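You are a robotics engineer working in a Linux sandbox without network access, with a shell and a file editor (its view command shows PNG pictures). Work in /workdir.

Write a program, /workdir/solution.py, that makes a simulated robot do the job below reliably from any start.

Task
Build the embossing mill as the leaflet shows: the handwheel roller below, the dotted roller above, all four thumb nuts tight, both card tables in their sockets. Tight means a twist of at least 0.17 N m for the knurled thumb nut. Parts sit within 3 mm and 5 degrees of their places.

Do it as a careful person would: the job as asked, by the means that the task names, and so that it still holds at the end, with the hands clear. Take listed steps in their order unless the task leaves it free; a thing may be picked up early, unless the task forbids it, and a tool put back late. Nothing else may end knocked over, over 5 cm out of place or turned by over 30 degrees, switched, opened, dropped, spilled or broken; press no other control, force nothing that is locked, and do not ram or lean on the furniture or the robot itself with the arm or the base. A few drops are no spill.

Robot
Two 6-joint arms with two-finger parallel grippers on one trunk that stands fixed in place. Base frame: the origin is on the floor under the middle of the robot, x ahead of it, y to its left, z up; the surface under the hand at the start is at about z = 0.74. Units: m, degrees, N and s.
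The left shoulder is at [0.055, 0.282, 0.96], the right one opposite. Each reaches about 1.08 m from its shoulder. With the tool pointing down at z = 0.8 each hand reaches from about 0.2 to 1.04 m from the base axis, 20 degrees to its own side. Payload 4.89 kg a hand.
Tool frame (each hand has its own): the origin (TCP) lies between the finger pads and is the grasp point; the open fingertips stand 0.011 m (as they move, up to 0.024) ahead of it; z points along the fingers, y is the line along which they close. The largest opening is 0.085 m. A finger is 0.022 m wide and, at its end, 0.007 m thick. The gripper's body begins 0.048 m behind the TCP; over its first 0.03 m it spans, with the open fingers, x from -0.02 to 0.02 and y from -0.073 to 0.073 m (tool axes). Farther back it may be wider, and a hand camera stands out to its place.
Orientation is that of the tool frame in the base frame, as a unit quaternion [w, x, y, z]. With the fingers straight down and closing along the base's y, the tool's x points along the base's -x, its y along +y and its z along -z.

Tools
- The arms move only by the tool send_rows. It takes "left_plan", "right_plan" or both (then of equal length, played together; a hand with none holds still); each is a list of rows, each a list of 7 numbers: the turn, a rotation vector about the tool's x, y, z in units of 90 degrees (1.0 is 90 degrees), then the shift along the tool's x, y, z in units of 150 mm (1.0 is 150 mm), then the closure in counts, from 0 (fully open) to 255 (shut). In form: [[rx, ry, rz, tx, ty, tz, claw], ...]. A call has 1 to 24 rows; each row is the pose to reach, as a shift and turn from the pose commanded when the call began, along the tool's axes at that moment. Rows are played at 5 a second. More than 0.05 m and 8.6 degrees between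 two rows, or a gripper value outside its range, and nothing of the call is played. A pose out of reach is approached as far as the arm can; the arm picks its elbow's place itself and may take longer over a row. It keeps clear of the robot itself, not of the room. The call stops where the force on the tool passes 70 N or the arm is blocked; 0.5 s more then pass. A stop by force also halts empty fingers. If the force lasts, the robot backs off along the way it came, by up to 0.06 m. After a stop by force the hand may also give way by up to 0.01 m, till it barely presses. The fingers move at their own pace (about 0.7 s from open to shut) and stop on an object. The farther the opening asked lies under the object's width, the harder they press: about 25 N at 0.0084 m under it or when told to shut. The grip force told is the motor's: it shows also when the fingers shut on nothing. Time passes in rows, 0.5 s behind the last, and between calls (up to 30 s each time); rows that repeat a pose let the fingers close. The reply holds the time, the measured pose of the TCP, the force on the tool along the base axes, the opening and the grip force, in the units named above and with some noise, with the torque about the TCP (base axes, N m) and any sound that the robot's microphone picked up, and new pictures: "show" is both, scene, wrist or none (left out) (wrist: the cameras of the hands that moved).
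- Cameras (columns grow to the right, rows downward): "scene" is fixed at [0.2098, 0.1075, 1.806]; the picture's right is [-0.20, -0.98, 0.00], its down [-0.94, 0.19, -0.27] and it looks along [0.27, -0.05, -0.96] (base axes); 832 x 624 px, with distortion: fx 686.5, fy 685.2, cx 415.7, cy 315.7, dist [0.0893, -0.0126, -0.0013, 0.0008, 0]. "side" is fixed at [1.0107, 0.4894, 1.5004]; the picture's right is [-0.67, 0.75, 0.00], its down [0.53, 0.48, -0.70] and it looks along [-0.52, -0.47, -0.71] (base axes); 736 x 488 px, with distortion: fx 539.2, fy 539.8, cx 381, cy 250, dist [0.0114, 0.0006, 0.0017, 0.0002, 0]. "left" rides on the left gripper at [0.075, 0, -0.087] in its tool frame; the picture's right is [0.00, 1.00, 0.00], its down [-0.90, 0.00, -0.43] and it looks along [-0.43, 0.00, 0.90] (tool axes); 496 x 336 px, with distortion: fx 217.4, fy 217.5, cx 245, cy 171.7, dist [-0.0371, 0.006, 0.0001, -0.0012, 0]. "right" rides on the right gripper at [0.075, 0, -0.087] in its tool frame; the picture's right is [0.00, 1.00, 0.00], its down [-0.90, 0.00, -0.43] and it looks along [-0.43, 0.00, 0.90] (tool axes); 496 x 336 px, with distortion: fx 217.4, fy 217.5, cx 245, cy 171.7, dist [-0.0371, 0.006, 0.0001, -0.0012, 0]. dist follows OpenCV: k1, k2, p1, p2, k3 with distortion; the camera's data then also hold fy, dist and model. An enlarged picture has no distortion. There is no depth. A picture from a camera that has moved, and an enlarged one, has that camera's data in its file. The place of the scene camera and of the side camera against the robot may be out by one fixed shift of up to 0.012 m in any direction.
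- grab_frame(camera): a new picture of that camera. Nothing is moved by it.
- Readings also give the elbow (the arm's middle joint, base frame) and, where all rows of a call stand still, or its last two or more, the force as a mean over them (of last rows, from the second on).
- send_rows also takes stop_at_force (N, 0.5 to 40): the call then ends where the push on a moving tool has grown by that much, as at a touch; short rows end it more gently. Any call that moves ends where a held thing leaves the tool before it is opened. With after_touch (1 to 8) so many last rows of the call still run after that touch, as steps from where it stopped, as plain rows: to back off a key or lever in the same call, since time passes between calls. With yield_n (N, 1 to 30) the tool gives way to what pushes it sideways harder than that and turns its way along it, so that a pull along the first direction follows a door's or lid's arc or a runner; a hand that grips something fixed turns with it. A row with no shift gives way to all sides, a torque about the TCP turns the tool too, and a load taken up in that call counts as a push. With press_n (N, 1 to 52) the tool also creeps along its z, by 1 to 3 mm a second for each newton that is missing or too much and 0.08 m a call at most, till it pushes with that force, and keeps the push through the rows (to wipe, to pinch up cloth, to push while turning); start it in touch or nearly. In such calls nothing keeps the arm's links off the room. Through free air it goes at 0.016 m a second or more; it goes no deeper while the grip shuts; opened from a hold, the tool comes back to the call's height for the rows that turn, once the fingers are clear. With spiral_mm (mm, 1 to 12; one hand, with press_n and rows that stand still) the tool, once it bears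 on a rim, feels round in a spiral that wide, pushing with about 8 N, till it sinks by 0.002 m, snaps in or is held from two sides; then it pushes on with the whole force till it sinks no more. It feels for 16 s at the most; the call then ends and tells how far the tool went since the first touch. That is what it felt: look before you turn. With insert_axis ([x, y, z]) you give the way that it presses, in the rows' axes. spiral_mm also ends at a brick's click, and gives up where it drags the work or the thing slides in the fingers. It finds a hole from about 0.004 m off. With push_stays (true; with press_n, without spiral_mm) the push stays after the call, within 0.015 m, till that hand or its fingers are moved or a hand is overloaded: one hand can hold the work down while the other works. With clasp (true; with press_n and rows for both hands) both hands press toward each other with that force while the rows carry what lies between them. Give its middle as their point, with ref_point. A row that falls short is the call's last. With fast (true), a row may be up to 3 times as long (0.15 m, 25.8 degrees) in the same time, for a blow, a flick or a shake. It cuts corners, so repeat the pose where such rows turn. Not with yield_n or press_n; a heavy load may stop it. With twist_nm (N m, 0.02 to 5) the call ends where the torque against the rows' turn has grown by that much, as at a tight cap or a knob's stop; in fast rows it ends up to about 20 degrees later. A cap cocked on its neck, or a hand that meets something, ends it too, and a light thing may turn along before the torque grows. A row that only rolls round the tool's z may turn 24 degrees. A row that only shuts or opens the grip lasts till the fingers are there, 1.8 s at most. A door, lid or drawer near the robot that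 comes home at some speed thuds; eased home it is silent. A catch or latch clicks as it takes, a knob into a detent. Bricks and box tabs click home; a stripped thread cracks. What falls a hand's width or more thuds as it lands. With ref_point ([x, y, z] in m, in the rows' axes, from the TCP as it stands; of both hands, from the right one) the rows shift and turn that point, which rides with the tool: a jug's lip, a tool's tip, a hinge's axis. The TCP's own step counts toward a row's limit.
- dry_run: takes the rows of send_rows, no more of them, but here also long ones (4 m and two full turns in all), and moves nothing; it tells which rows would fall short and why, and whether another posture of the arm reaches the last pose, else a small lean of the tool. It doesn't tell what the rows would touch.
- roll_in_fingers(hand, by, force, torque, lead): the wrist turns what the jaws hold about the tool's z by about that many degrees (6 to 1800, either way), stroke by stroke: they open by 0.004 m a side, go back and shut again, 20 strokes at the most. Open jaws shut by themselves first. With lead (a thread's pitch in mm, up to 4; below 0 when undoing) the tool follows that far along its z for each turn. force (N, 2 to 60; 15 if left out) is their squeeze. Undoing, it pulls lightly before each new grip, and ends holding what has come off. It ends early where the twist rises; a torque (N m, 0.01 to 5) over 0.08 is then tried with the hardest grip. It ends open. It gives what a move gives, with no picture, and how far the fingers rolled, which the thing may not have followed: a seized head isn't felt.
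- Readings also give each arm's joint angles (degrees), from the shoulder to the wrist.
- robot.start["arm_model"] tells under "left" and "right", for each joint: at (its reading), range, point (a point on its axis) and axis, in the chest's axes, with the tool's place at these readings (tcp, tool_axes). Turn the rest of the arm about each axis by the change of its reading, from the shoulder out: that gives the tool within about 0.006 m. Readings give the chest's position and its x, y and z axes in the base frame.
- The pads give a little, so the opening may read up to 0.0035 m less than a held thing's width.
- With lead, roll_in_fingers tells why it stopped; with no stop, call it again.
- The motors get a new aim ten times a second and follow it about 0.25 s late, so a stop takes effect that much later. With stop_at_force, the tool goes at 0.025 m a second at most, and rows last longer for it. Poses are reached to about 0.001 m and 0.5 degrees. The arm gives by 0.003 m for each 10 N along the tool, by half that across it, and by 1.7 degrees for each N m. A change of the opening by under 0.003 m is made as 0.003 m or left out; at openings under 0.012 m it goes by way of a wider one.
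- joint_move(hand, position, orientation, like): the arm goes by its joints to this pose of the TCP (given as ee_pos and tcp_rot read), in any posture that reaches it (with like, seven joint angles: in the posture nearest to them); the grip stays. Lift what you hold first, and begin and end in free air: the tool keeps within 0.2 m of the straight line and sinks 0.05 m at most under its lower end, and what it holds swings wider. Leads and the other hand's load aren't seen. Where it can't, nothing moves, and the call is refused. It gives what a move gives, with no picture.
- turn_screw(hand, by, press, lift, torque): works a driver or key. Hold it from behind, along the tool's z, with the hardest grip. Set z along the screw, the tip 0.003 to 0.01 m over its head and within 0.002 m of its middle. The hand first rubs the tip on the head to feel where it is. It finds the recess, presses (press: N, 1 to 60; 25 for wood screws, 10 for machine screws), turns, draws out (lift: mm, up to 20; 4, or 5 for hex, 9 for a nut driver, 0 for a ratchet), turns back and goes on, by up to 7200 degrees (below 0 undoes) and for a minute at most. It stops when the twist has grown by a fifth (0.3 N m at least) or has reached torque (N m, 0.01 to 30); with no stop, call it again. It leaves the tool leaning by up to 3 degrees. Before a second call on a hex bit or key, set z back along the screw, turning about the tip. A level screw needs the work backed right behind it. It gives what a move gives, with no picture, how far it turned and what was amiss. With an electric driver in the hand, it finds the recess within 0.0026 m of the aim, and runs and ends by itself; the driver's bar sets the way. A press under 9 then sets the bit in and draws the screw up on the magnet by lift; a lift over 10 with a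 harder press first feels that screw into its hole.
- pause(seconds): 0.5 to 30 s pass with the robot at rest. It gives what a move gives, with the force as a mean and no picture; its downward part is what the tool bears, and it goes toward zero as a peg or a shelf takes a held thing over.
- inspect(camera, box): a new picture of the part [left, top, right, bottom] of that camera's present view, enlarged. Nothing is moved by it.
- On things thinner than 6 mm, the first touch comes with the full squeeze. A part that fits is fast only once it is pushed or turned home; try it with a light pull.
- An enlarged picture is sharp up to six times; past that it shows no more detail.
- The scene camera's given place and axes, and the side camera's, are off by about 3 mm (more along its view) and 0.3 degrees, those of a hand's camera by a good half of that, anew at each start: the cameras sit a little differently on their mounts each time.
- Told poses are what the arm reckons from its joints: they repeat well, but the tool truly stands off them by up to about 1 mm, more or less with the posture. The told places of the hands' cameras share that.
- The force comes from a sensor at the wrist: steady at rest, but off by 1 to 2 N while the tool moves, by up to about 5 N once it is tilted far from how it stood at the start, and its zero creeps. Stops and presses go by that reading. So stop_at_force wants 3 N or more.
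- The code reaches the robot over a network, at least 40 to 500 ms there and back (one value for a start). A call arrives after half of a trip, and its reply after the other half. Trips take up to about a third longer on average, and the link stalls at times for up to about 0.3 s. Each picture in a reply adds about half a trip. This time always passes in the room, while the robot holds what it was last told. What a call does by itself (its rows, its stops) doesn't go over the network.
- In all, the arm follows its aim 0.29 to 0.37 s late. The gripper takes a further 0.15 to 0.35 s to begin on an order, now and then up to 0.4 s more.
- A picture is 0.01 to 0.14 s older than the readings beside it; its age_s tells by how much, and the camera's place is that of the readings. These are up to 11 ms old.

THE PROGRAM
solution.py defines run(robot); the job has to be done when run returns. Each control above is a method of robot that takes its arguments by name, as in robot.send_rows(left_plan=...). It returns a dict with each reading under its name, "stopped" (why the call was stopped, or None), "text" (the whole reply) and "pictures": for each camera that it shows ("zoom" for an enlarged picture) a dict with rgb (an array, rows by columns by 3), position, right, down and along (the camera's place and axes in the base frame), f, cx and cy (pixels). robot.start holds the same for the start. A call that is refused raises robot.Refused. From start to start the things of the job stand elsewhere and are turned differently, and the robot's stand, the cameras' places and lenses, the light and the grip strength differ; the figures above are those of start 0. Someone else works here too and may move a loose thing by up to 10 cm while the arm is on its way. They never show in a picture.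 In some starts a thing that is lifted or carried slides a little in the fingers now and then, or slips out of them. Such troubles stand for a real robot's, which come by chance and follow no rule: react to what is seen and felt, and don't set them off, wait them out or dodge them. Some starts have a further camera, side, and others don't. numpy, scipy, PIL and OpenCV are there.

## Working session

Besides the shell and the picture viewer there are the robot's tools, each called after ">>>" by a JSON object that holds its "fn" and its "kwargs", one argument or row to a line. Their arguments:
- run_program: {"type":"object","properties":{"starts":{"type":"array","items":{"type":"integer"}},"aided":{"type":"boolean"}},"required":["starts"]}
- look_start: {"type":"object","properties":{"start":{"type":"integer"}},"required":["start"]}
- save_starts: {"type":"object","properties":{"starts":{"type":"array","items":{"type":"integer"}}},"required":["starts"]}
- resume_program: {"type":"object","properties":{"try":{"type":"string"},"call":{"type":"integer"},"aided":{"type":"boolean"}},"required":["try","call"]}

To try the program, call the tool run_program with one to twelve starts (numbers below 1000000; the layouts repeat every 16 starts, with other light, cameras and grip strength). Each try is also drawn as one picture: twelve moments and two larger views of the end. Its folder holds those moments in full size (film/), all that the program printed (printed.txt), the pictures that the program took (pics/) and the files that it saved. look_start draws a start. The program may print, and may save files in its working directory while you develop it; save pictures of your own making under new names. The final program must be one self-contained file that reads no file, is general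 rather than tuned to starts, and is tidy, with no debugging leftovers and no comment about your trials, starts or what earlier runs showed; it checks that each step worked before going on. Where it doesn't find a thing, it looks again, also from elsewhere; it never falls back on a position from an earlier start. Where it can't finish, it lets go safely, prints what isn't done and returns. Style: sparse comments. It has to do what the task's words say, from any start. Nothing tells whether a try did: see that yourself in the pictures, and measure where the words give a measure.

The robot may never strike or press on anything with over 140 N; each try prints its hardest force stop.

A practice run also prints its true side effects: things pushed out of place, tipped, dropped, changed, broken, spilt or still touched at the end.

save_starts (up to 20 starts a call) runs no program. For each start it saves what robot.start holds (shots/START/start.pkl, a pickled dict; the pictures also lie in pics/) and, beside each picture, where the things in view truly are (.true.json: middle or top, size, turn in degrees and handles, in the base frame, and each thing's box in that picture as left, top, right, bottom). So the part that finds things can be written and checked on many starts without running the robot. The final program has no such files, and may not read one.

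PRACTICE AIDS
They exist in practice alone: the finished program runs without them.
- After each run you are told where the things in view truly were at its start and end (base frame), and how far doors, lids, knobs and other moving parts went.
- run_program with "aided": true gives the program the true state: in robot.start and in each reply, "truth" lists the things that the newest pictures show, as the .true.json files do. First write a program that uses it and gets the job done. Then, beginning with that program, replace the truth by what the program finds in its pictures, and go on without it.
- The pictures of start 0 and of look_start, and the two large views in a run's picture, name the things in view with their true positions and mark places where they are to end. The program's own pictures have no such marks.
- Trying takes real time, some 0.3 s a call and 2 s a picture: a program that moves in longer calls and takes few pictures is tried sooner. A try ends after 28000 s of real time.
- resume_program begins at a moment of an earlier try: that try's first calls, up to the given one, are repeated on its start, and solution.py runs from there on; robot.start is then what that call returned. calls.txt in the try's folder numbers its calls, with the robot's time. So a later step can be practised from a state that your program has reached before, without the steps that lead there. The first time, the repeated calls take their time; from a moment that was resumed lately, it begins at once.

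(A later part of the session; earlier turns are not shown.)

View /workdir/tmp/m0.jpg

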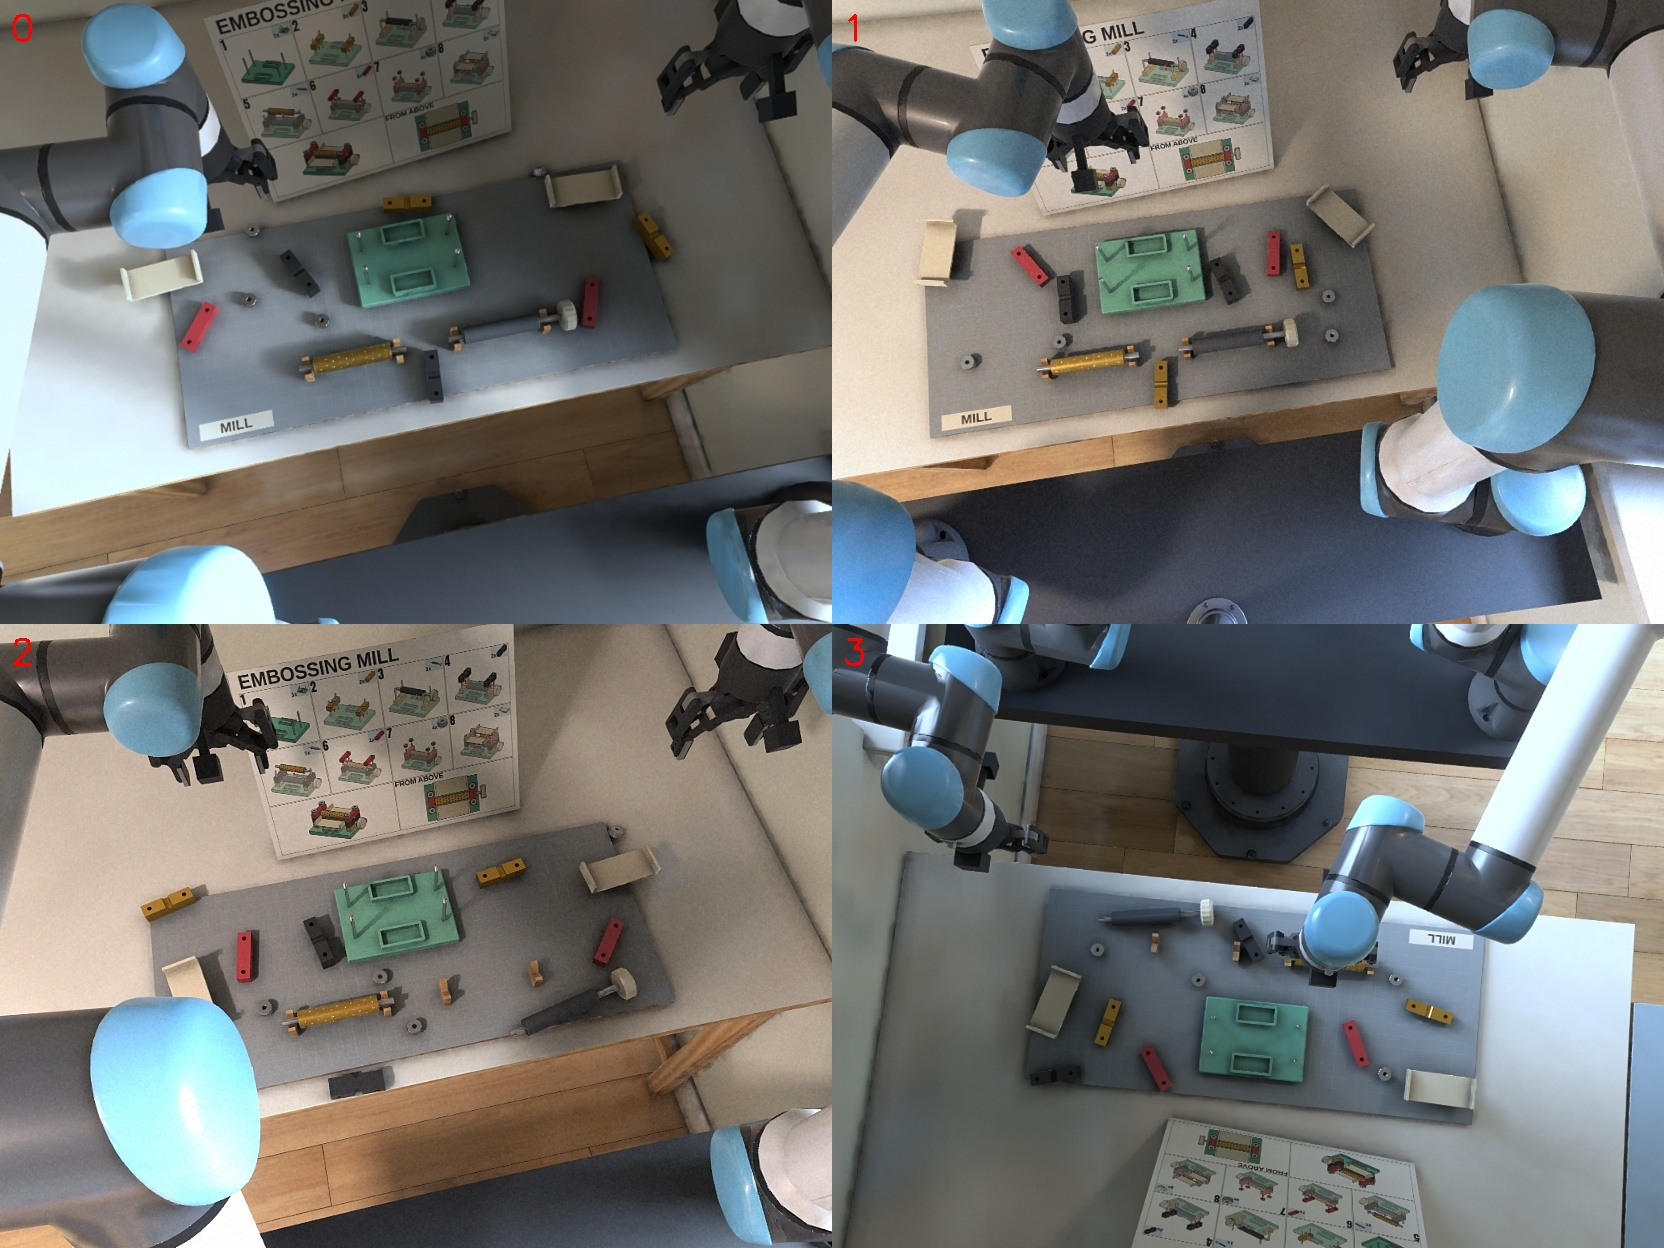

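View /workdir/tmp/m1.jpg

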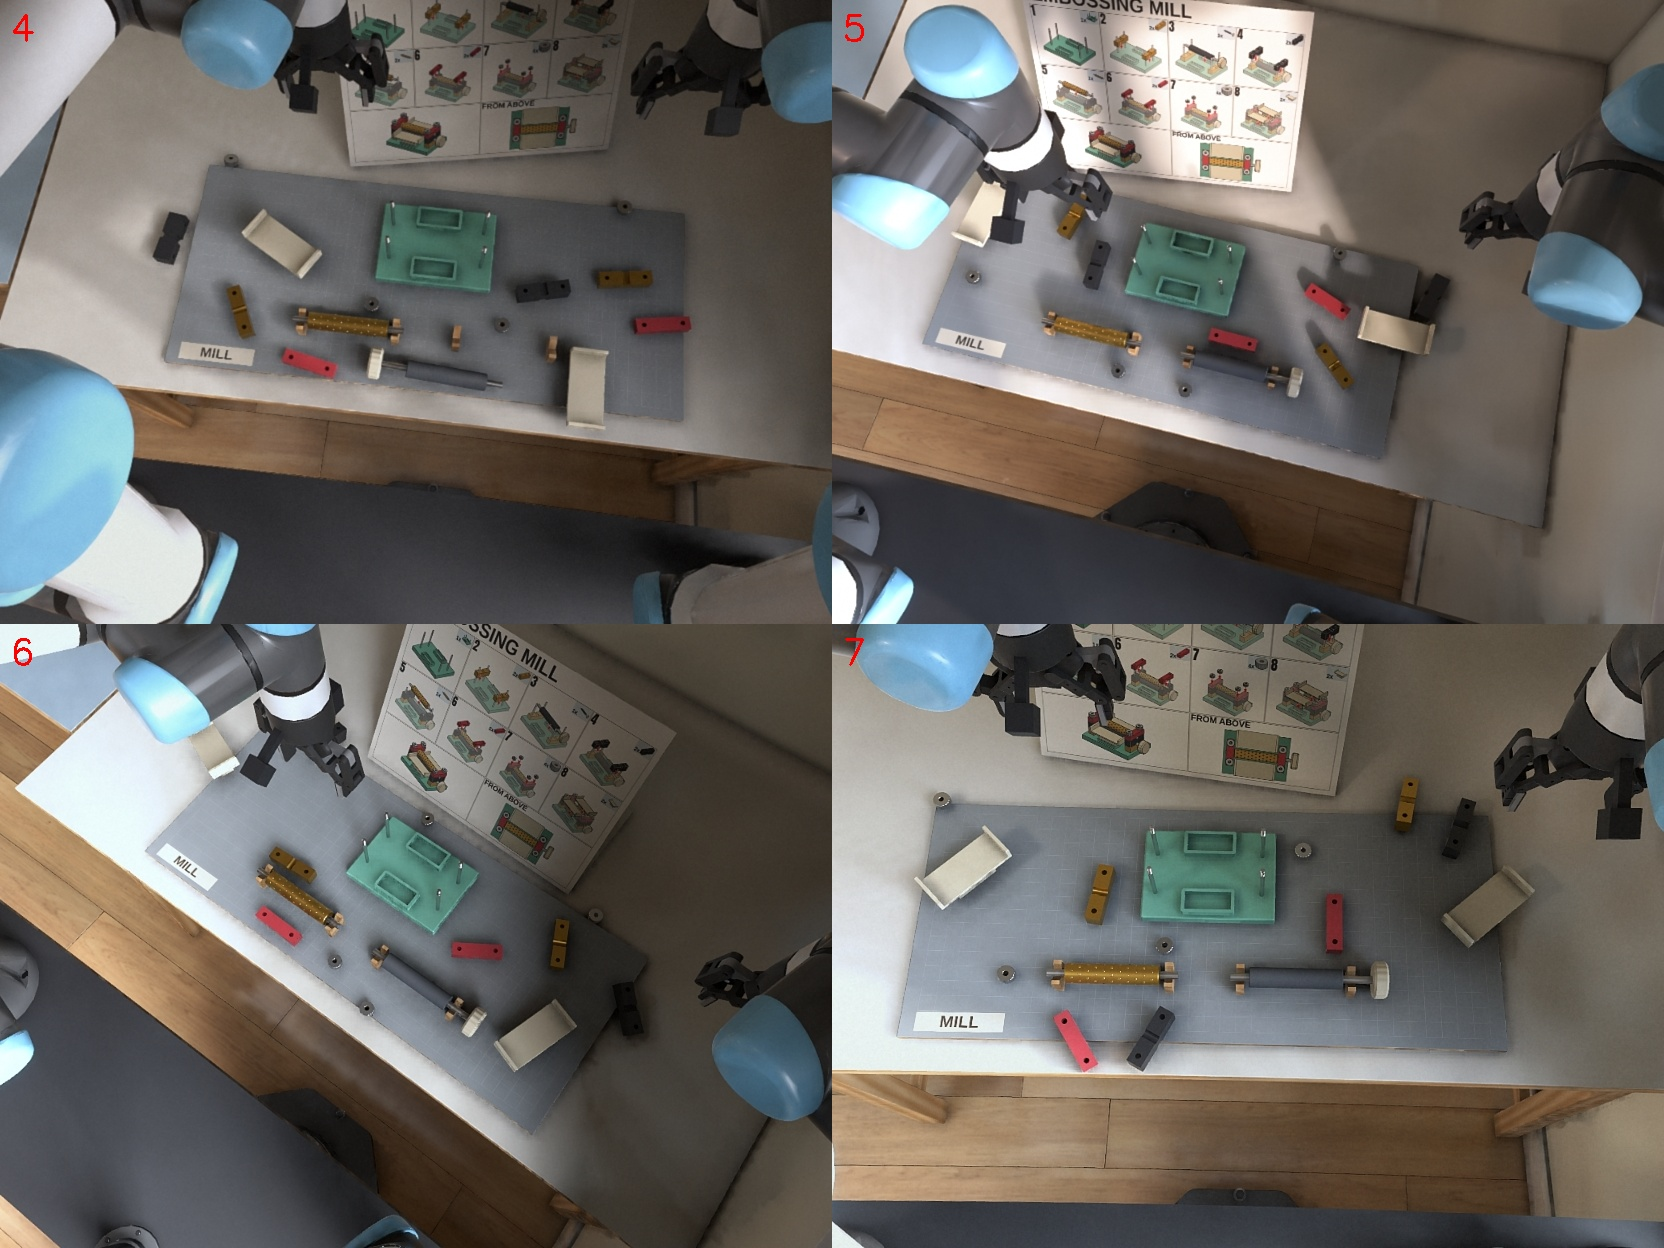

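View /workdir/tmp/m2.jpg

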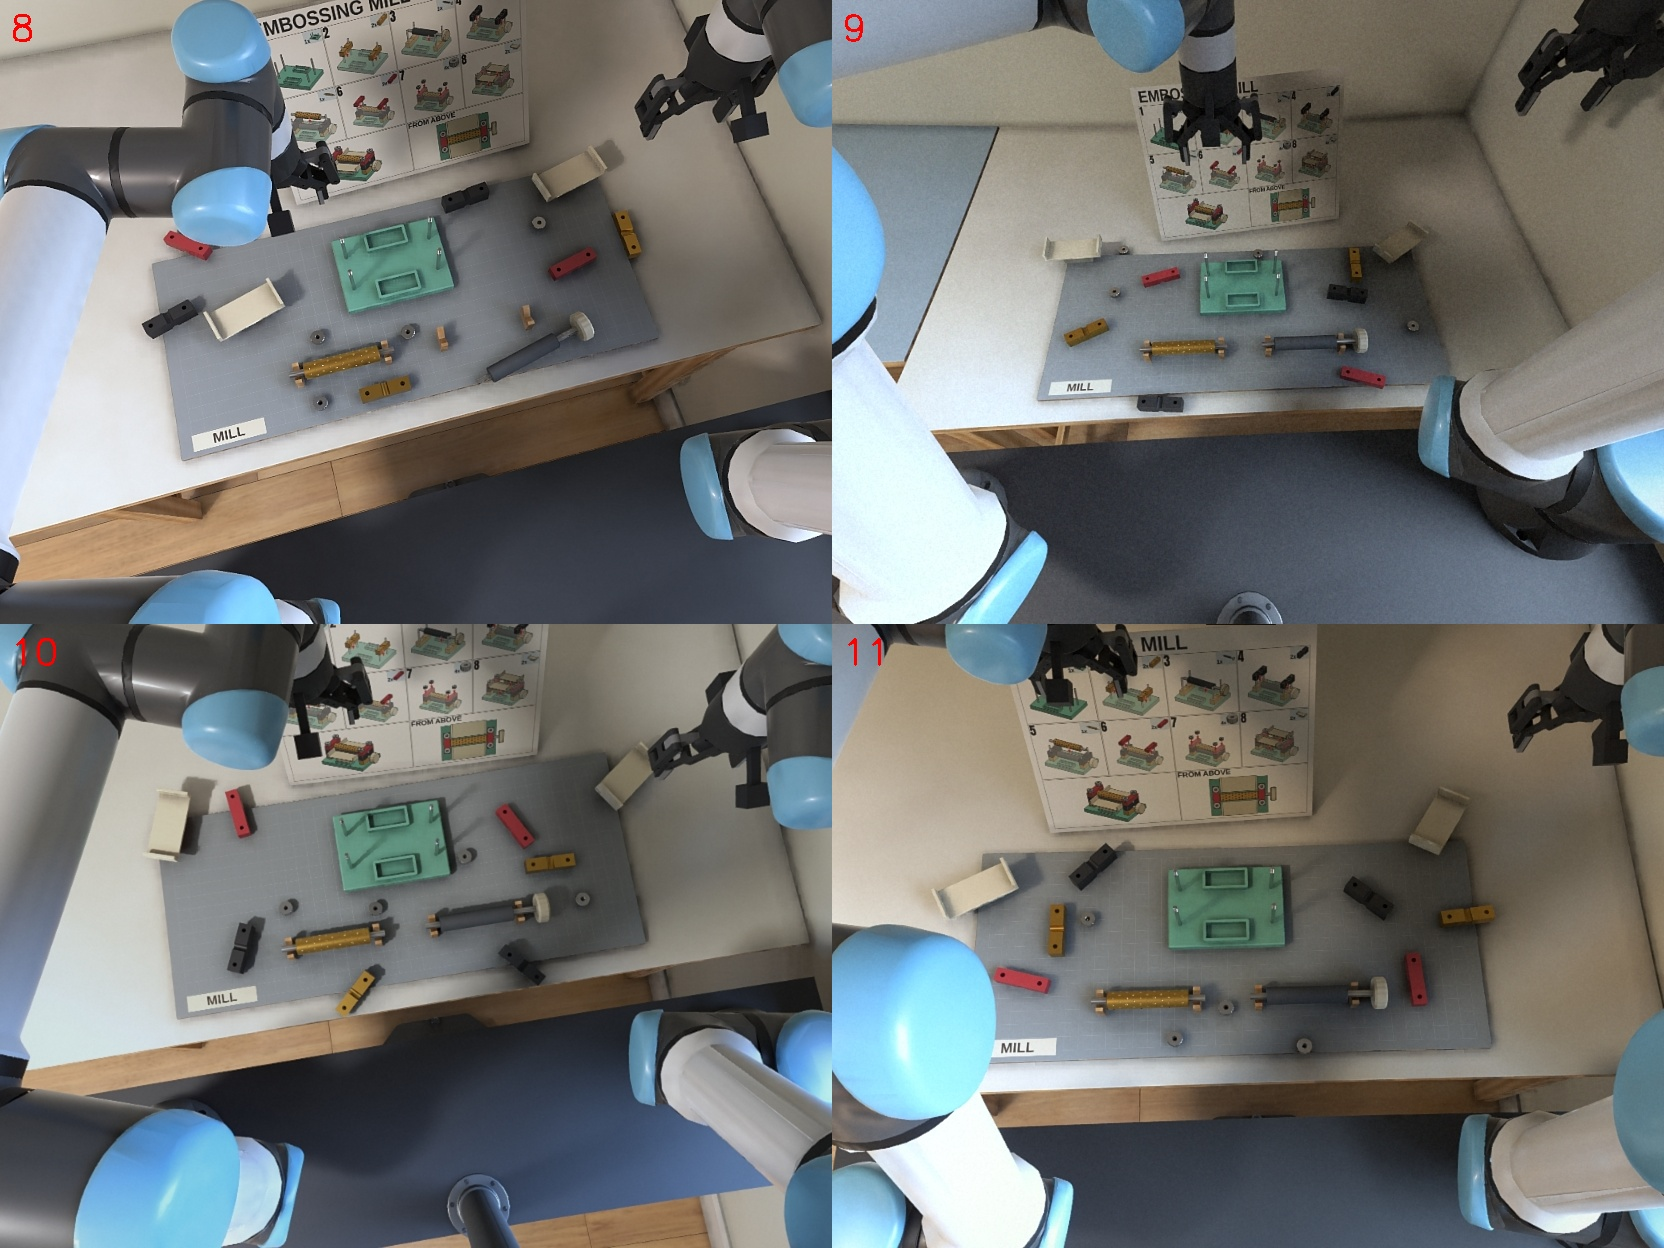

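View /workdir/tmp/m3.jpg

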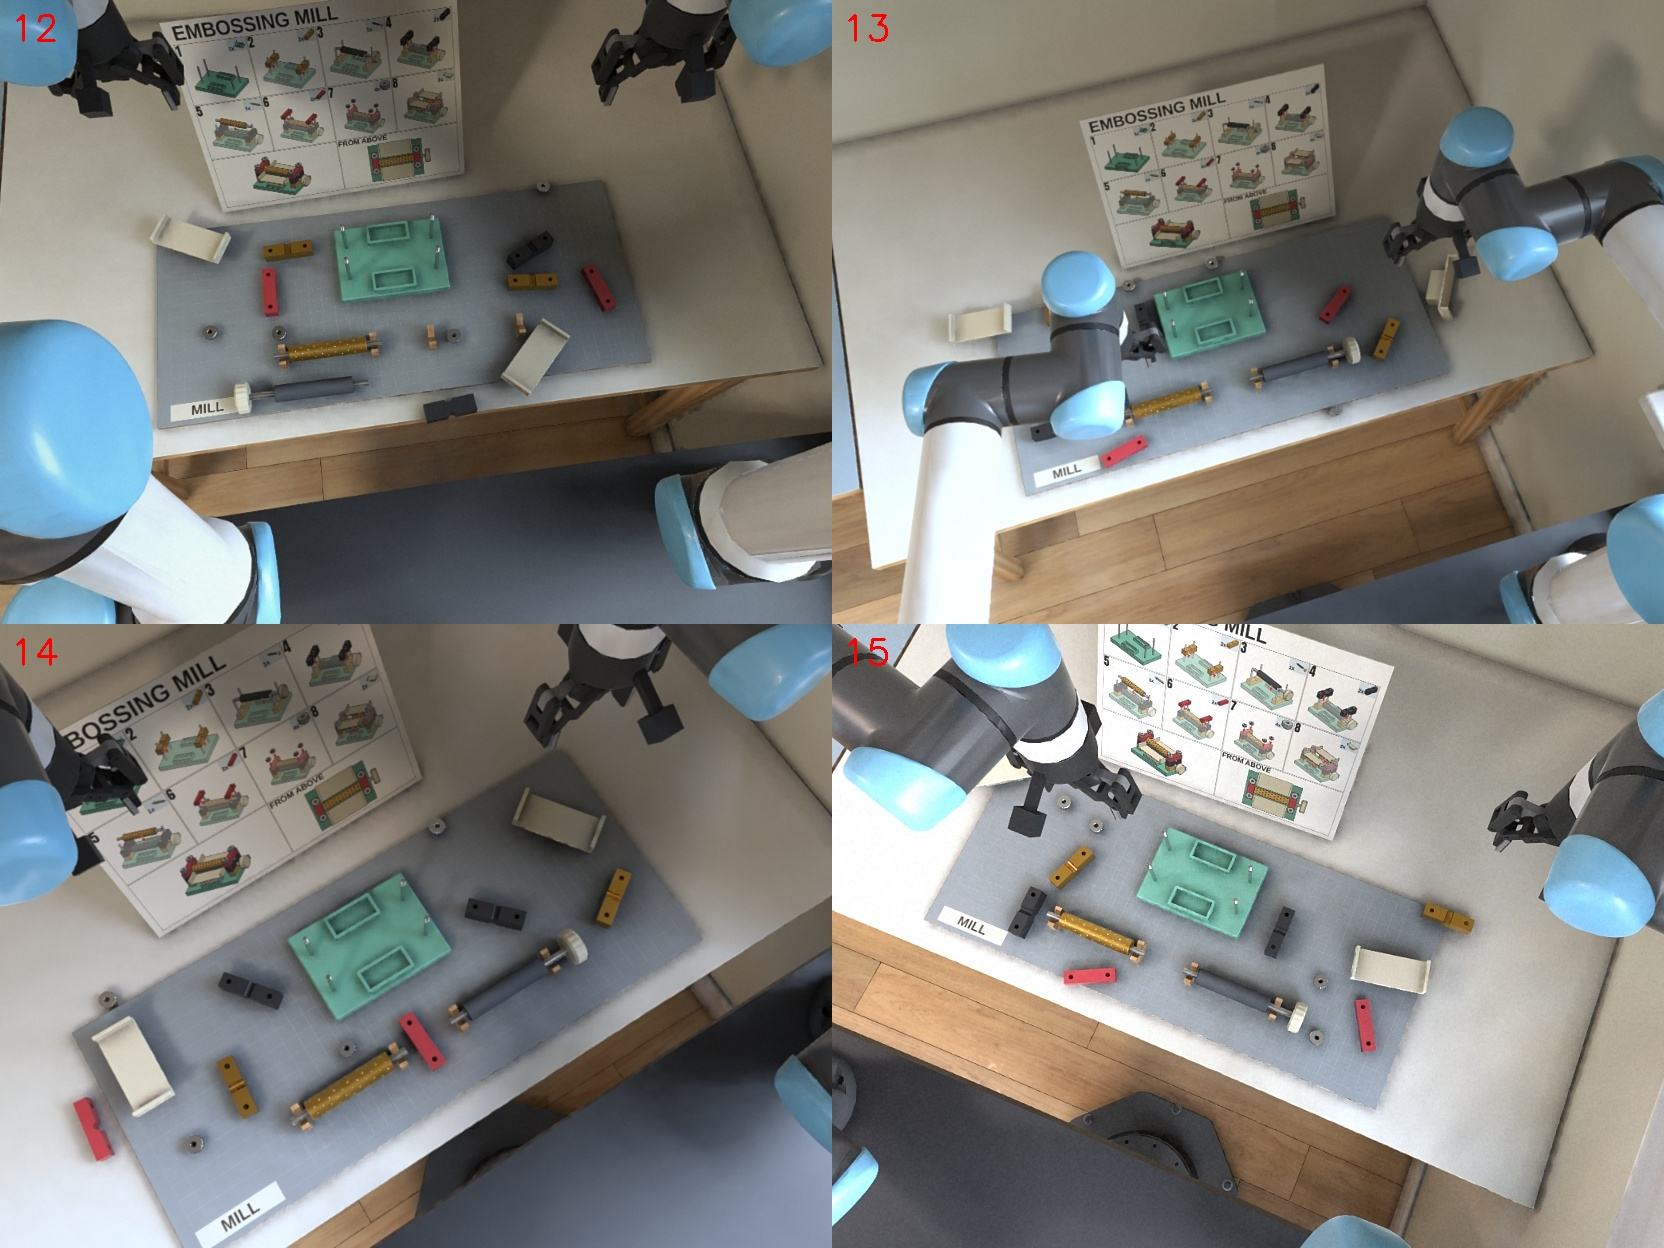

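```bash
cd /workdir; cat > lib0.py <<'EOF'
import numpy as np, cv2, time
from scipy.spatial.transform import Rotation as Rot, Slerp
def qR(q): return Rot.from_quat([q[1],q[2],q[3],q[0]]).as_matrix()
def Rz(a): return Rot.from_euler('z',a,degrees=True).as_matrix()
def Ry(a): return Rot.from_euler('y',a,degrees=True).as_matrix()
def Rx(a): return Rot.from_euler('x',a,degrees=True).as_matrix()
DOWN=np.diag([-1.,1,-1])
class Bot:
    def __init__(s,robot):
        s.r=robot; s.last=robot.start
        s.p={h:np.array(robot.start[h+'_ee_pos'],float) for h in('left','right')}
        s.R={h:qR(robot.start[h+'_tcp_rot']) for h in('left','right')}
        s.g={'left':0,'right':0}
    def go(s,h,p=None,R=None,g=None,step=0.04,rstep=8,hold=0,**kw):
        p=s.p[h] if p is None else np.array(p,float); R=s.R[h] if R is None else R; g=s.g[h] if g is None else g
        p0,R0=s.p[h].copy(),s.R[h].copy()
        rv=Rot.from_matrix(R0.T@R).as_rotvec()
        n=int(max(1,np.ceil(np.linalg.norm(p-p0)/step),np.ceil(np.degrees(np.linalg.norm(rv))/rstep)))
        poses=[(p0+(p-p0)*i/n,R0@Rot.from_rotvec(rv*i/n).as_matrix()) for i in range(1,n+1)]+[(p,R)]*hold
        while poses:
            ch,poses=poses[:20],poses[20:]
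            rows=[list(np.degrees(Rot.from_matrix(s.R[h].T@b).as_rotvec())/90)+list(s.R[h].T@(a-s.p[h])/0.15)+[g] for a,b in ch]
            o=s.r.send_rows(**{h+'_plan':[[float(x) for x in r] for r in rows]},**kw)
            s.last=o; s.g[h]=g
            if o['stopped']:
                print('STOP',o['stopped']); s.p[h]=np.array(o[h+'_ee_pos']); s.R[h]=qR(o[h+'_tcp_rot']); return o
            s.p[h],s.R[h]=ch[-1]
        return o
EOF
cat > ex1.py <<'EOF'
def run(robot):
    b=Bot(robot)
    o=b.go('left',[0.5,0.45,1.1]); print(o['text'])
    print(list(o.keys()))
    for box in ([200,0,360,120],[350,0,520,110],[230,90,400,215],[370,60,520,175]):
        o=robot.inspect(camera='scene',box=box)
        z=o['pictures']['zoom']; print({k:(v.shape if k=='rgb' else v) for k,v in z.items()}); 
    print(o['text'])
    o=b.go('left',[0.62,0.04,0.95],DOWN,hold=1,show='wrist')
    o=robot.inspect(camera='left',box=[130,0,360,160]); z=o['pictures']['zoom']; print({k:(v.shape if k=='rgb' else v) for k,v in z.items()}); 
    o=b.go('left',[0.62,0.04,0.95],DOWN@Ry(-40),hold=1,show='wrist')
    o=b.go('left',[0.62,0.04,0.98],DOWN@Ry(-25),hold=1,show='wrist')
    o=robot.inspect(camera='left',box=[130,20,360,200])
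    o=b.go('left',[0.50,0.45,1.0],DOWN,hold=1)
    print(o['text'])
EOF
cat lib0.py ex1.py > solution.py
```

```text
(no output)
```

>>> {"fn": "run_program", "kwargs": {
  "starts": [0]
}}

```text
start 0: the program ran to its end; ended at 13 s after 11 calls; force stops 0; side effects: none; picture: runs/002_start0/film.png
truly, at the start (base frame, m): lower bearing block middle [0.677, 0.022, 0.759], turned 172.0 degrees; lower bearing block middle [0.54, -0.353, 0.756], turned 112.0 degrees; spacer block middle [0.593, 0.213, 0.762], turned -64.0 degrees; spacer block middle [0.387, 0.04, 0.762], turned 85.0 degrees; bearing cap middle [0.539, 0.379, 0.757], turned 54.0 degrees; bearing cap middle [0.453, -0.225, 0.757], turned 71.0 degrees; handwheel roller middle [0.437, -0.091, 0.775], turned -90.0 degrees; dotted roller middle [0.437, 0.155, 0.775], turned -90.0 degrees; card table middle [0.623, 0.417, 0.772], turned -85.0 degrees; card table middle [0.636, -0.257, 0.772], turned -93.0 degrees; knurled thumb nut middle [0.567, 0.298, 0.755], turned -166.0 degrees; knurled thumb nut middle [0.683, 0.276, 0.755], turned 77.0 degrees; knurled thumb nut middle [0.51, 0.192, 0.755], turned -136.0 degrees; knurled thumb nut middle [0.694, -0.207, 0.751], turned 165.0 degrees; mill base middle [0.582, 0.04, 0.796], turned -90.0 degrees; grey work board middle [0.522, 0.04, 0.759], turned -90.0 degrees
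truly, at the end (base frame, m): lower bearing block middle [0.677, 0.022, 0.759], turned 172.0 degrees; lower bearing block middle [0.54, -0.353, 0.756], turned 112.0 degrees; spacer block middle [0.593, 0.213, 0.762], turned -64.0 degrees; spacer block middle [0.387, 0.04, 0.762], turned 85.0 degrees; bearing cap middle [0.539, 0.379, 0.757], turned 54.0 degrees; bearing cap middle [0.453, -0.225, 0.757], turned 71.0 degrees; handwheel roller middle [0.437, -0.091, 0.775], turned -90.0 degrees; dotted roller middle [0.437, 0.155, 0.775], turned -90.0 degrees; card table middle [0.623, 0.417, 0.772], turned -85.0 degrees; card table middle [0.636, -0.257, 0.772], turned -93.0 degrees; knurled thumb nut middle [0.567, 0.298, 0.755], turned -166.0 degrees; knurled thumb nut middle [0.683, 0.276, 0.755], turned 77.0 degrees; knurled thumb nut middle [0.51, 0.192, 0.755], turned -136.0 degrees; knurled thumb nut middle [0.694, -0.207, 0.751], turned 165.0 degrees
]]
['stopped', 'text', 'clock', 'left_ee_pos', 'left_tcp_rot', 'left_force', 'left_ft_torque', 'left_width', 'left_finger_force', 'left_joint angles', 'left_elbow', 'right_ee_pos', 'right_tcp_rot', 'right_force', 'right_ft_torque', 'right_width', 'right_finger_force', 'right_joint angles', 'right_elbow', "left joints allow a turn about the tool's z of", 'chest position', 'chest axes', 'pictures']
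{'position': array([0.2098, 0.1075, 1.806 ]), 'right': array([-0.199, -0.98 ,  0.   ]), 'down': array([-0.9423,  0.1914, -0.2745]), 'along': array([ 0.269 , -0.0546, -0.9616]), 'f': 3620.0, 'cx': 1120.5, 'cy': 1639.7, 'age_s': 0.102, 'rgb': (627, 832, 3)}
{'position': array([0.2098, 0.1075, 1.806 ]), 'right': array([-0.199, -0.98 ,  0.   ]), 'down': array([-0.9423,  0.1914, -0.2745]), 'along': array([ 0.269 , -0.0546, -0.9616]), 'f': 3394.7, 'cx': 322.0, 'cy': 1537.6, 'age_s': 0.099, 'rgb': (627, 832, 3)}
{'position': array([0.2098, 0.1075, 1.806 ]), 'right': array([-0.199, -0.98 ,  0.   ]), 'down': array([-0.9423,  0.1914, -0.2745]), 'along': array([ 0.269 , -0.0546, -0.9616]), 'f': 3386.7, 'cx': 909.0, 'cy': 1112.1, 'age_s': 0.109, 'rgb': (627, 832, 3)}
{'position': array([0.2098, 0.1075, 1.806 ]), 'right': array([-0.199, -0.98 ,  0.   ]), 'down': array([-0.9423,  0.1914, -0.2745]), 'along': array([ 0.269 , -0.0546, -0.9616]), 'f': 3819.7, 'cx': 254.4, 'cy': 1406.1, 'age_s': 0.096, 'rgb': (627, 832, 3)}
5.56 times; it has an f, cx and cy of its own
{'position': array([0.5452, 0.0402, 1.0377]), 'right': array([ 9.0e-04,  1.0e+00, -3.3e-03]), 'down': array([9.027e-01, 6.000e-04, 4.302e-01]), 'along': array([ 0.4302, -0.0034, -0.9027]), 'f': 434.0, 'cx': 247.1, 'cy': 353.9, 'age_s': 0.094, 'rgb': (331, 496, 3)}
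clock: 12.6
left_ee_pos: [0.4995, 0.4495, 1.0008]
left_tcp_rot: [-0.001, -0.001, 1.0, -0.002]
left_force: [0.3, -0.3, 0.5]
left_ft_torque: [0.03, 0.01, 0.02]
left_width: 0.0851
left_finger_force: 0.1
left_joint angles: [-21.6, -6.2, 0.0, 117.0, 110.6, 89.9, -21.5]
left_elbow: [0.02, 0.397, 1.3829]
right_ee_pos: [0.5935, -0.3261, 1.0725]
right_tcp_rot: [-0.001, -0.001, 1.0, 0.001]
right_force: [0.1, -0.1, -0.2]
right_ft_torque: [0.02, 0.0, 0.0]
right_width: 0.0851
right_finger_force: 0.0
right_joint angles: [-4.4, 5.3, 0.0, 94.8, 100.0, 90.0, -4.5]
right_elbow: [0.0991, -0.4159, 1.3829]
left joints allow a turn about the tool's z of: [150.0, -190.0]
chest position: [0.0001, -0.0001, 0.96]
chest axes: [[1.0, 0.0001, 0.0], [-0.0001, 1.0, 0.0], [0.0, 0.0, 1.0]]
```

```bash
cd /workdir; ls -R runs/002_start0; cat runs/002_start0/calls.txt | cut -c1-200; python3 -c "
import cv2,numpy as np,glob
f=sorted(glob.glob('runs/002_start0/pics/*zoom*.png'));print(f)
ims=[cv2.imread(x) for x in f[:4]]
ims=[np.clip(i*1.6,0,255).astype('uint8') for i in ims]
cv2.imwrite('tmp/a.jpg',np.vstack([np.hstack(ims[:2]),np.hstack(ims[2:])]))
"
```

```text
runs/002_start0:
calls.txt
film
film.png
pics
printed.txt
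solution.py

runs/002_start0/film:
00_0s.png
01_0s.png
02_6s.png
03_6s.png
04_6s.png
05_6s.png
06_13s.png
07_13s.png
08_13s.png
09_13s.png
10_13s.png
11_13s.png

runs/002_start0/pics:
000_left.json
000_left.png
000_right.json
000_right.png
000_scene.json
000_scene.png
000_side.json
000_side.png
002_zoom.json
002_zoom.png
003_zoom.json
003_zoom.png
004_zoom.json
004_zoom.png
005_zoom.json
005_zoom.png
006_left.json
006_left.png
008_zoom.json
008_zoom.png
009_left.json
009_left.png
010_left.json
010_left.png
011_zoom.json
011_zoom.png
1 2.1 s send_rows
2 2.2 s inspect
3 2.3 s inspect
4 2.5 s inspect
5 2.6 s inspect
6 5.9 s send_rows
7 6.1 s inspect
8 8.0 s send_rows
9 9.4 s send_rows
10 9.5 s inspect
11 12.6 s send_rows
['runs/002_start0/pics/002_zoom.png', 'runs/002_start0/pics/003_zoom.png', 'runs/002_start0/pics/004_zoom.png', 'runs/002_start0/pics/005_zoom.png', 'runs/002_start0/pics/008_zoom.png', 'runs/002_start0/pics/011_zoom.png']
```

View /workdir/tmp/a.jpg

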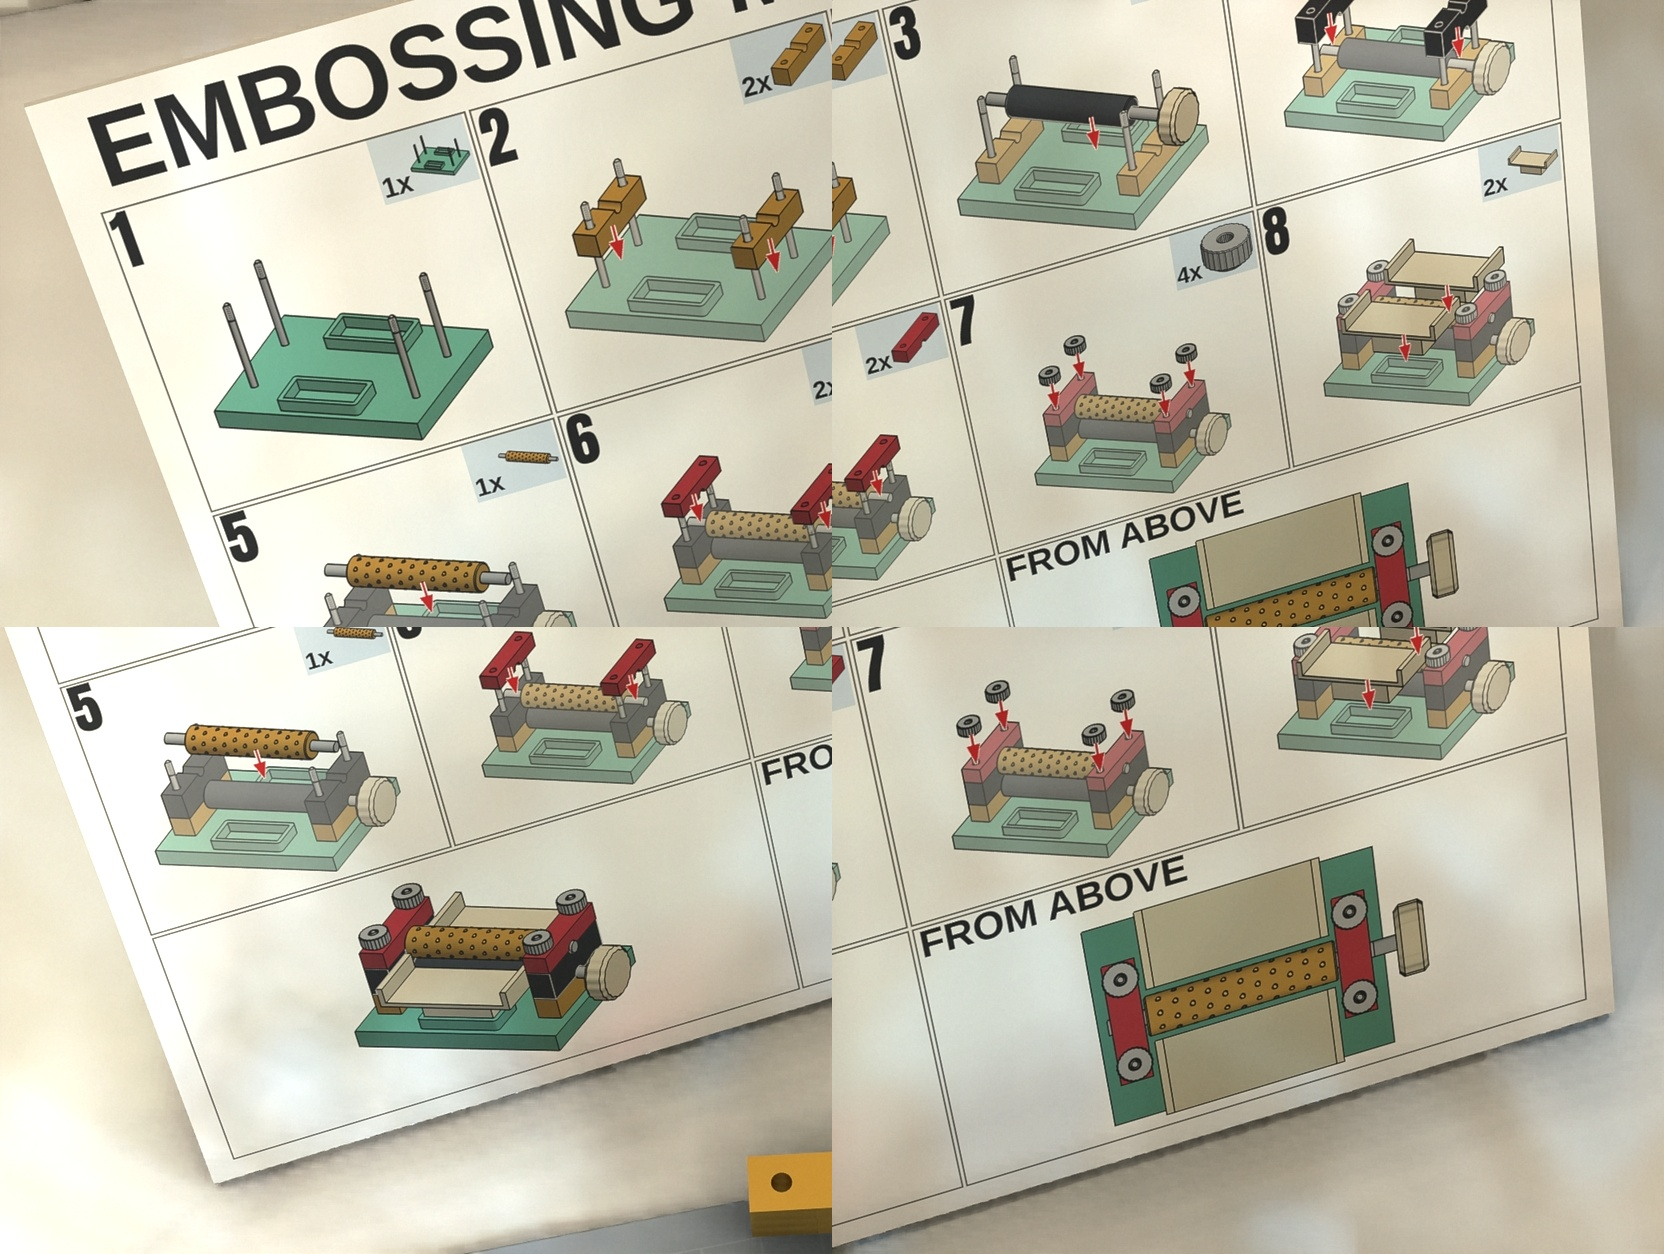

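```bash
cd /workdir; cat > mont.py <<'EOF'
import sys,cv2,numpy as np
def mont(files,out,cols=3,scale=1.0,label=True,gain=1.0):
    ims=[]
    for f in files:
        im=cv2.imread(f) if isinstance(f,str) else f
        if gain!=1: im=np.clip(im*gain,0,255).astype('uint8')
        if scale!=1: im=cv2.resize(im,None,fx=scale,fy=scale,interpolation=cv2.INTER_AREA if scale<1 else cv2.INTER_CUBIC)
        if label and isinstance(f,str): cv2.putText(im,f.split('/')[-1][:-4],(4,14),0,0.45,(0,255,255),1)
        ims.append(im)
    H=max(i.shape[0] for i in ims);W=max(i.shape[1] for i in ims)
    rows=(len(ims)+cols-1)//cols
    M=np.zeros((rows*H,min(cols,len(ims))*W,3),'uint8')
    for k,i in enumerate(ims): M[k//cols*H:k//cols*H+i.shape[0],k%cols*W:k%cols*W+i.shape[1]]=i
    cv2.imwrite(out,M,[cv2.IMWRITE_JPEG_QUALITY,92])
if __name__=='__main__':
    mont(sys.argv[4:],sys.argv[1],int(sys.argv[2]),float(sys.argv[3]))
EOF
cd runs/002_start0/pics; python3 /workdir/mont.py /workdir/tmp/a.jpg 3 1 006_left.png 008_zoom.png 009_left.png 010_left.png 011_zoom.png; cd /workdir; python3 -c "
import json,pickle
for s in range(16):
    T={}
    for c in ['scene','side','left','right']:
        for t in json.load(open(f'shots/{s}/pics/000_{c}.true.json'))['things']:
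            T[(t['name'],tuple(t['centre']))]=t
    b=[t for t in T.values() if t['name']=='mill base'][0]['centre']
    ab={'lower bearing block':'L','spacer block':'S','bearing cap':'C','card table':'T','knurled thumb nut':'N','handwheel roller':'H'}
    print(s,b[:2],' '.join('%s(%d,%d,%d%s)'%(ab[t['name']],round(1000*(t['centre'][0]-b[0])),round(1000*(t['centre'][1]-b[1])),t['yaw'],' t%d'%t['tilt'] if t['tilt'] else '') for t in sorted(T.values(),key=lambda t:t['name']) if t['name'] in ab))
"
```

```text
0 [0.582, 0.04] C(-43,339,54) C(-129,-265,71) T(41,377,-85) T(54,-297,-93) H(-145,-131,-90) N(-15,258,-166) N(101,236,77) N(-72,152,-136) N(112,-247,165 t51) L(95,-18,172) L(-42,-393,112 t15) S(11,173,-64) S(-195,0,85)
1 [0.482, 0.04] C(39,201,124) C(2,-215,80) T(75,343,-11) T(45,-336,36) H(-145,-131,-90) N(-101,163,-108) N(-113,312,-37) N(-89,-296,88) N(-157,-289,9) L(-198,4,83) L(-30,-255,-90) S(-30,145,-90) S(-36,-123,-74)
2 [0.582, 0.04] C(-20,241,-98) C(-115,-312,52) T(-80,319,12) T(-7,-359,96) H(-208,-219,-78 t4) N(-110,222,8) N(-98,45,41) N(80,-390,116 t30) N(-186,11,19) L(95,346,-165) L(39,-181,9) S(-250,109,-3 t90) S(-23,126,-77)
3 [0.682, 0.04] C(-10,173,-65) C(65,-160,124) T(50,314,-92) T(-29,-339,165) H(-192,-190,99 t4) N(-126,232,-95) N(36,226,-178) N(-125,-283,96) N(-90,-105,-100) L(-77,291,-13) L(-3,-249,77) S(-166,-26,-56) S(94,-326,15)
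4 [0.532, 0.04] C(-206,165,168) C(-87,-345,10) T(-33,231,60) T(-202,-234,-1) H(-201,-20,87 t4) N(-104,87,-120) N(115,346,7 t22) N(100,-285,-158) N(-114,-111,30) L(-139,280,-64) L(-21,-288,8) S(-30,411,83 t90) S(-55,-167,-166)
5 [0.582, 0.04] C(-99,-107,179) C(3,-243,-21) T(7,346,173) T(-27,-357,88) H(-145,-131,-90) N(-193,60,11) N(-99,336,162) N(91,-245,90) N(-197,-53,-26) L(45,208,77) L(-101,-277,-41) S(-30,145,-90) S(55,-409,75 t90)
6 [0.582, 0.04] C(-197,117,-1) C(-46,-159,-147) T(-23,397,-112 t12) T(-111,-303,161) H(-145,-131,-90) N(-191,9,-89) N(95,39,-56) N(-221,-77,-119) N(117,-276,45) L(-103,165,4) L(37,-256,116) S(111,267,-98 t12) S(12,-393,-44 t11)
7 [0.582, 0.04] C(-227,157,123 t12) C(-63,-166,-90) T(-8,316,-45) T(-45,-358,131) H(-145,-131,-90) N(-143,253,-23) N(104,369,126) N(41,-125,2) N(-100,54,92) L(-30,143,-99) L(116,-267,78 t10) S(-224,63,-118) S(77,-335,-109)
8 [0.532, 0.04] C(120,317,139 t11) C(-73,-286,-166) T(-27,242,107) T(72,-322,104) H(-203,-174,-77 t4) N(-91,144,-46) N(-195,162,129) N(-119,4,-39) N(10,-255,-81) L(-200,61,1) L(-44,-391,-91) S(-4,361,17) S(86,-149,-174)
9 [0.482, -0.01] C(34,173,17) C(-212,-216,162) T(98,356,93) T(83,-344,126) H(-145,-131,-90) N(118,262,178) N(-2,266,-26) N(-110,-333,-32) N(88,-39,0) L(-95,308,26) L(46,-246,85) S(-246,156,-4) S(-30,-217,-13)
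10 [0.482, 0.04] C(95,241,-82) C(0,-206,-63) T(82,348,-18) T(44,-393,-52 t14) H(-145,-131,-90) N(-38,-116,97) N(-76,185,-92) N(-139,-291,-57) N(-100,42,-98) L(-230,95,-135 t14) L(-72,-250,-2) S(-131,263,68) S(-229,-175,-49 t14)
11 [0.482, 0.04] C(-106,303,-15) C(-122,-279,93) T(30,372,116) T(122,-333,147 t12) H(-145,-131,-90) N(-13,210,39) N(-201,78,-129) N(-157,3,-2) N(-217,-109,176) L(-30,255,-90) L(-26,-364,-174) S(72,204,-135) S(7,-219,-40)
12 [0.532, 0.04] C(-30,200,-90) C(-96,-324,104) T(68,313,-117) T(-204,-194,-44) H(-202,159,90 t4) N(-86,296,-37) N(-102,190,150) N(-145,-81,91) N(100,-274,-96) L(39,165,-179) L(-72,-220,173) S(-257,-57,9 t90) S(-17,-228,26)
13 [0.682, 0.04] C(-202,205,-167) C(-47,-226,-142) T(88,389,-102 t16) T(-72,-423,-31 t65) H(-145,-131,-90) N(97,127,-73) N(-23,394,117) N(96,-32,-93) N(-236,-162,93 t90) L(100,269,-100) L(-139,-289,-131) S(-132,308,178) S(10,117,90)
14 [0.482, 0.04] C(-19,408,-149 t90) C(-144,9,-88) T(15,325,0) T(7,-301,36) H(-145,-131,-90) N(119,322,-136) N(-102,312,-45) N(-101,95,-136) N(95,-166,-115) L(-70,234,86) L(-117,-308,-146) S(28,161,-52) S(-53,-163,-46)
15 [0.582, 0.04] C(-208,99,26) C(-114,-320,119) T(42,376,125) T(-25,-322,-79) H(-145,-131,-90) N(20,197,-144) N(37,262,12) N(-77,-233,58) N(-160,-259,-177) L(-59,202,69) L(94,-379,0) S(-154,232,90) S(-30,-145,-90)
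```

View /workdir/tmp/a.jpg

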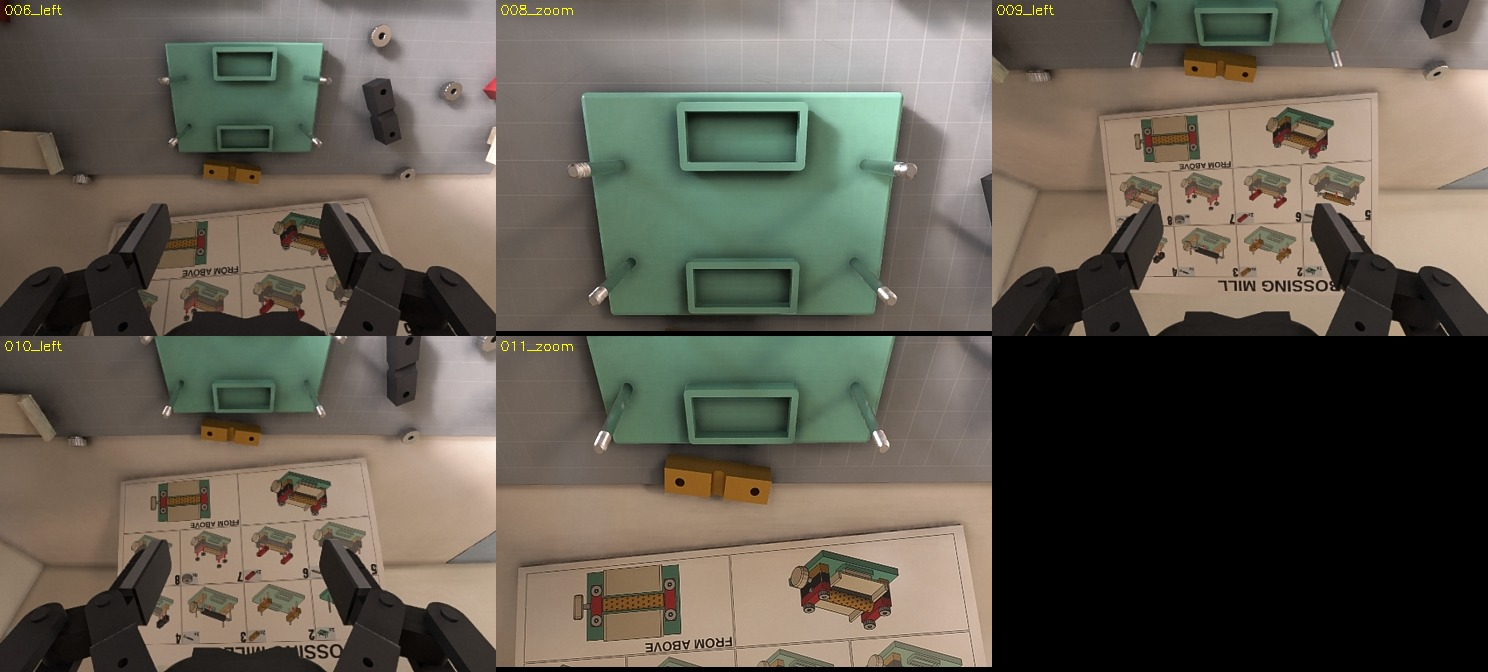

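>>> {"fn": "save_starts", "kwargs": {
  "starts": [16,17,18,29,1000,54321]
}}

```text
shots/16: start.pkl, pics/000_scene.true.json, pics/000_right.true.json, pics/000_left.true.json, pics/000_side.true.json
shots/17: start.pkl, pics/000_scene.true.json, pics/000_right.true.json, pics/000_left.true.json, pics/000_side.true.json
shots/18: start.pkl, pics/000_scene.true.json, pics/000_right.true.json, pics/000_left.true.json, pics/000_side.true.json
shots/29: start.pkl, pics/000_scene.true.json, pics/000_right.true.json, pics/000_left.true.json, pics/000_side.true.json
shots/1000: start.pkl, pics/000_scene.true.json, pics/000_right.true.json, pics/000_left.true.json, pics/000_side.true.json
shots/54321: start.pkl, pics/000_scene.true.json, pics/000_right.true.json, pics/000_left.true.json, pics/000_side.true.json
```

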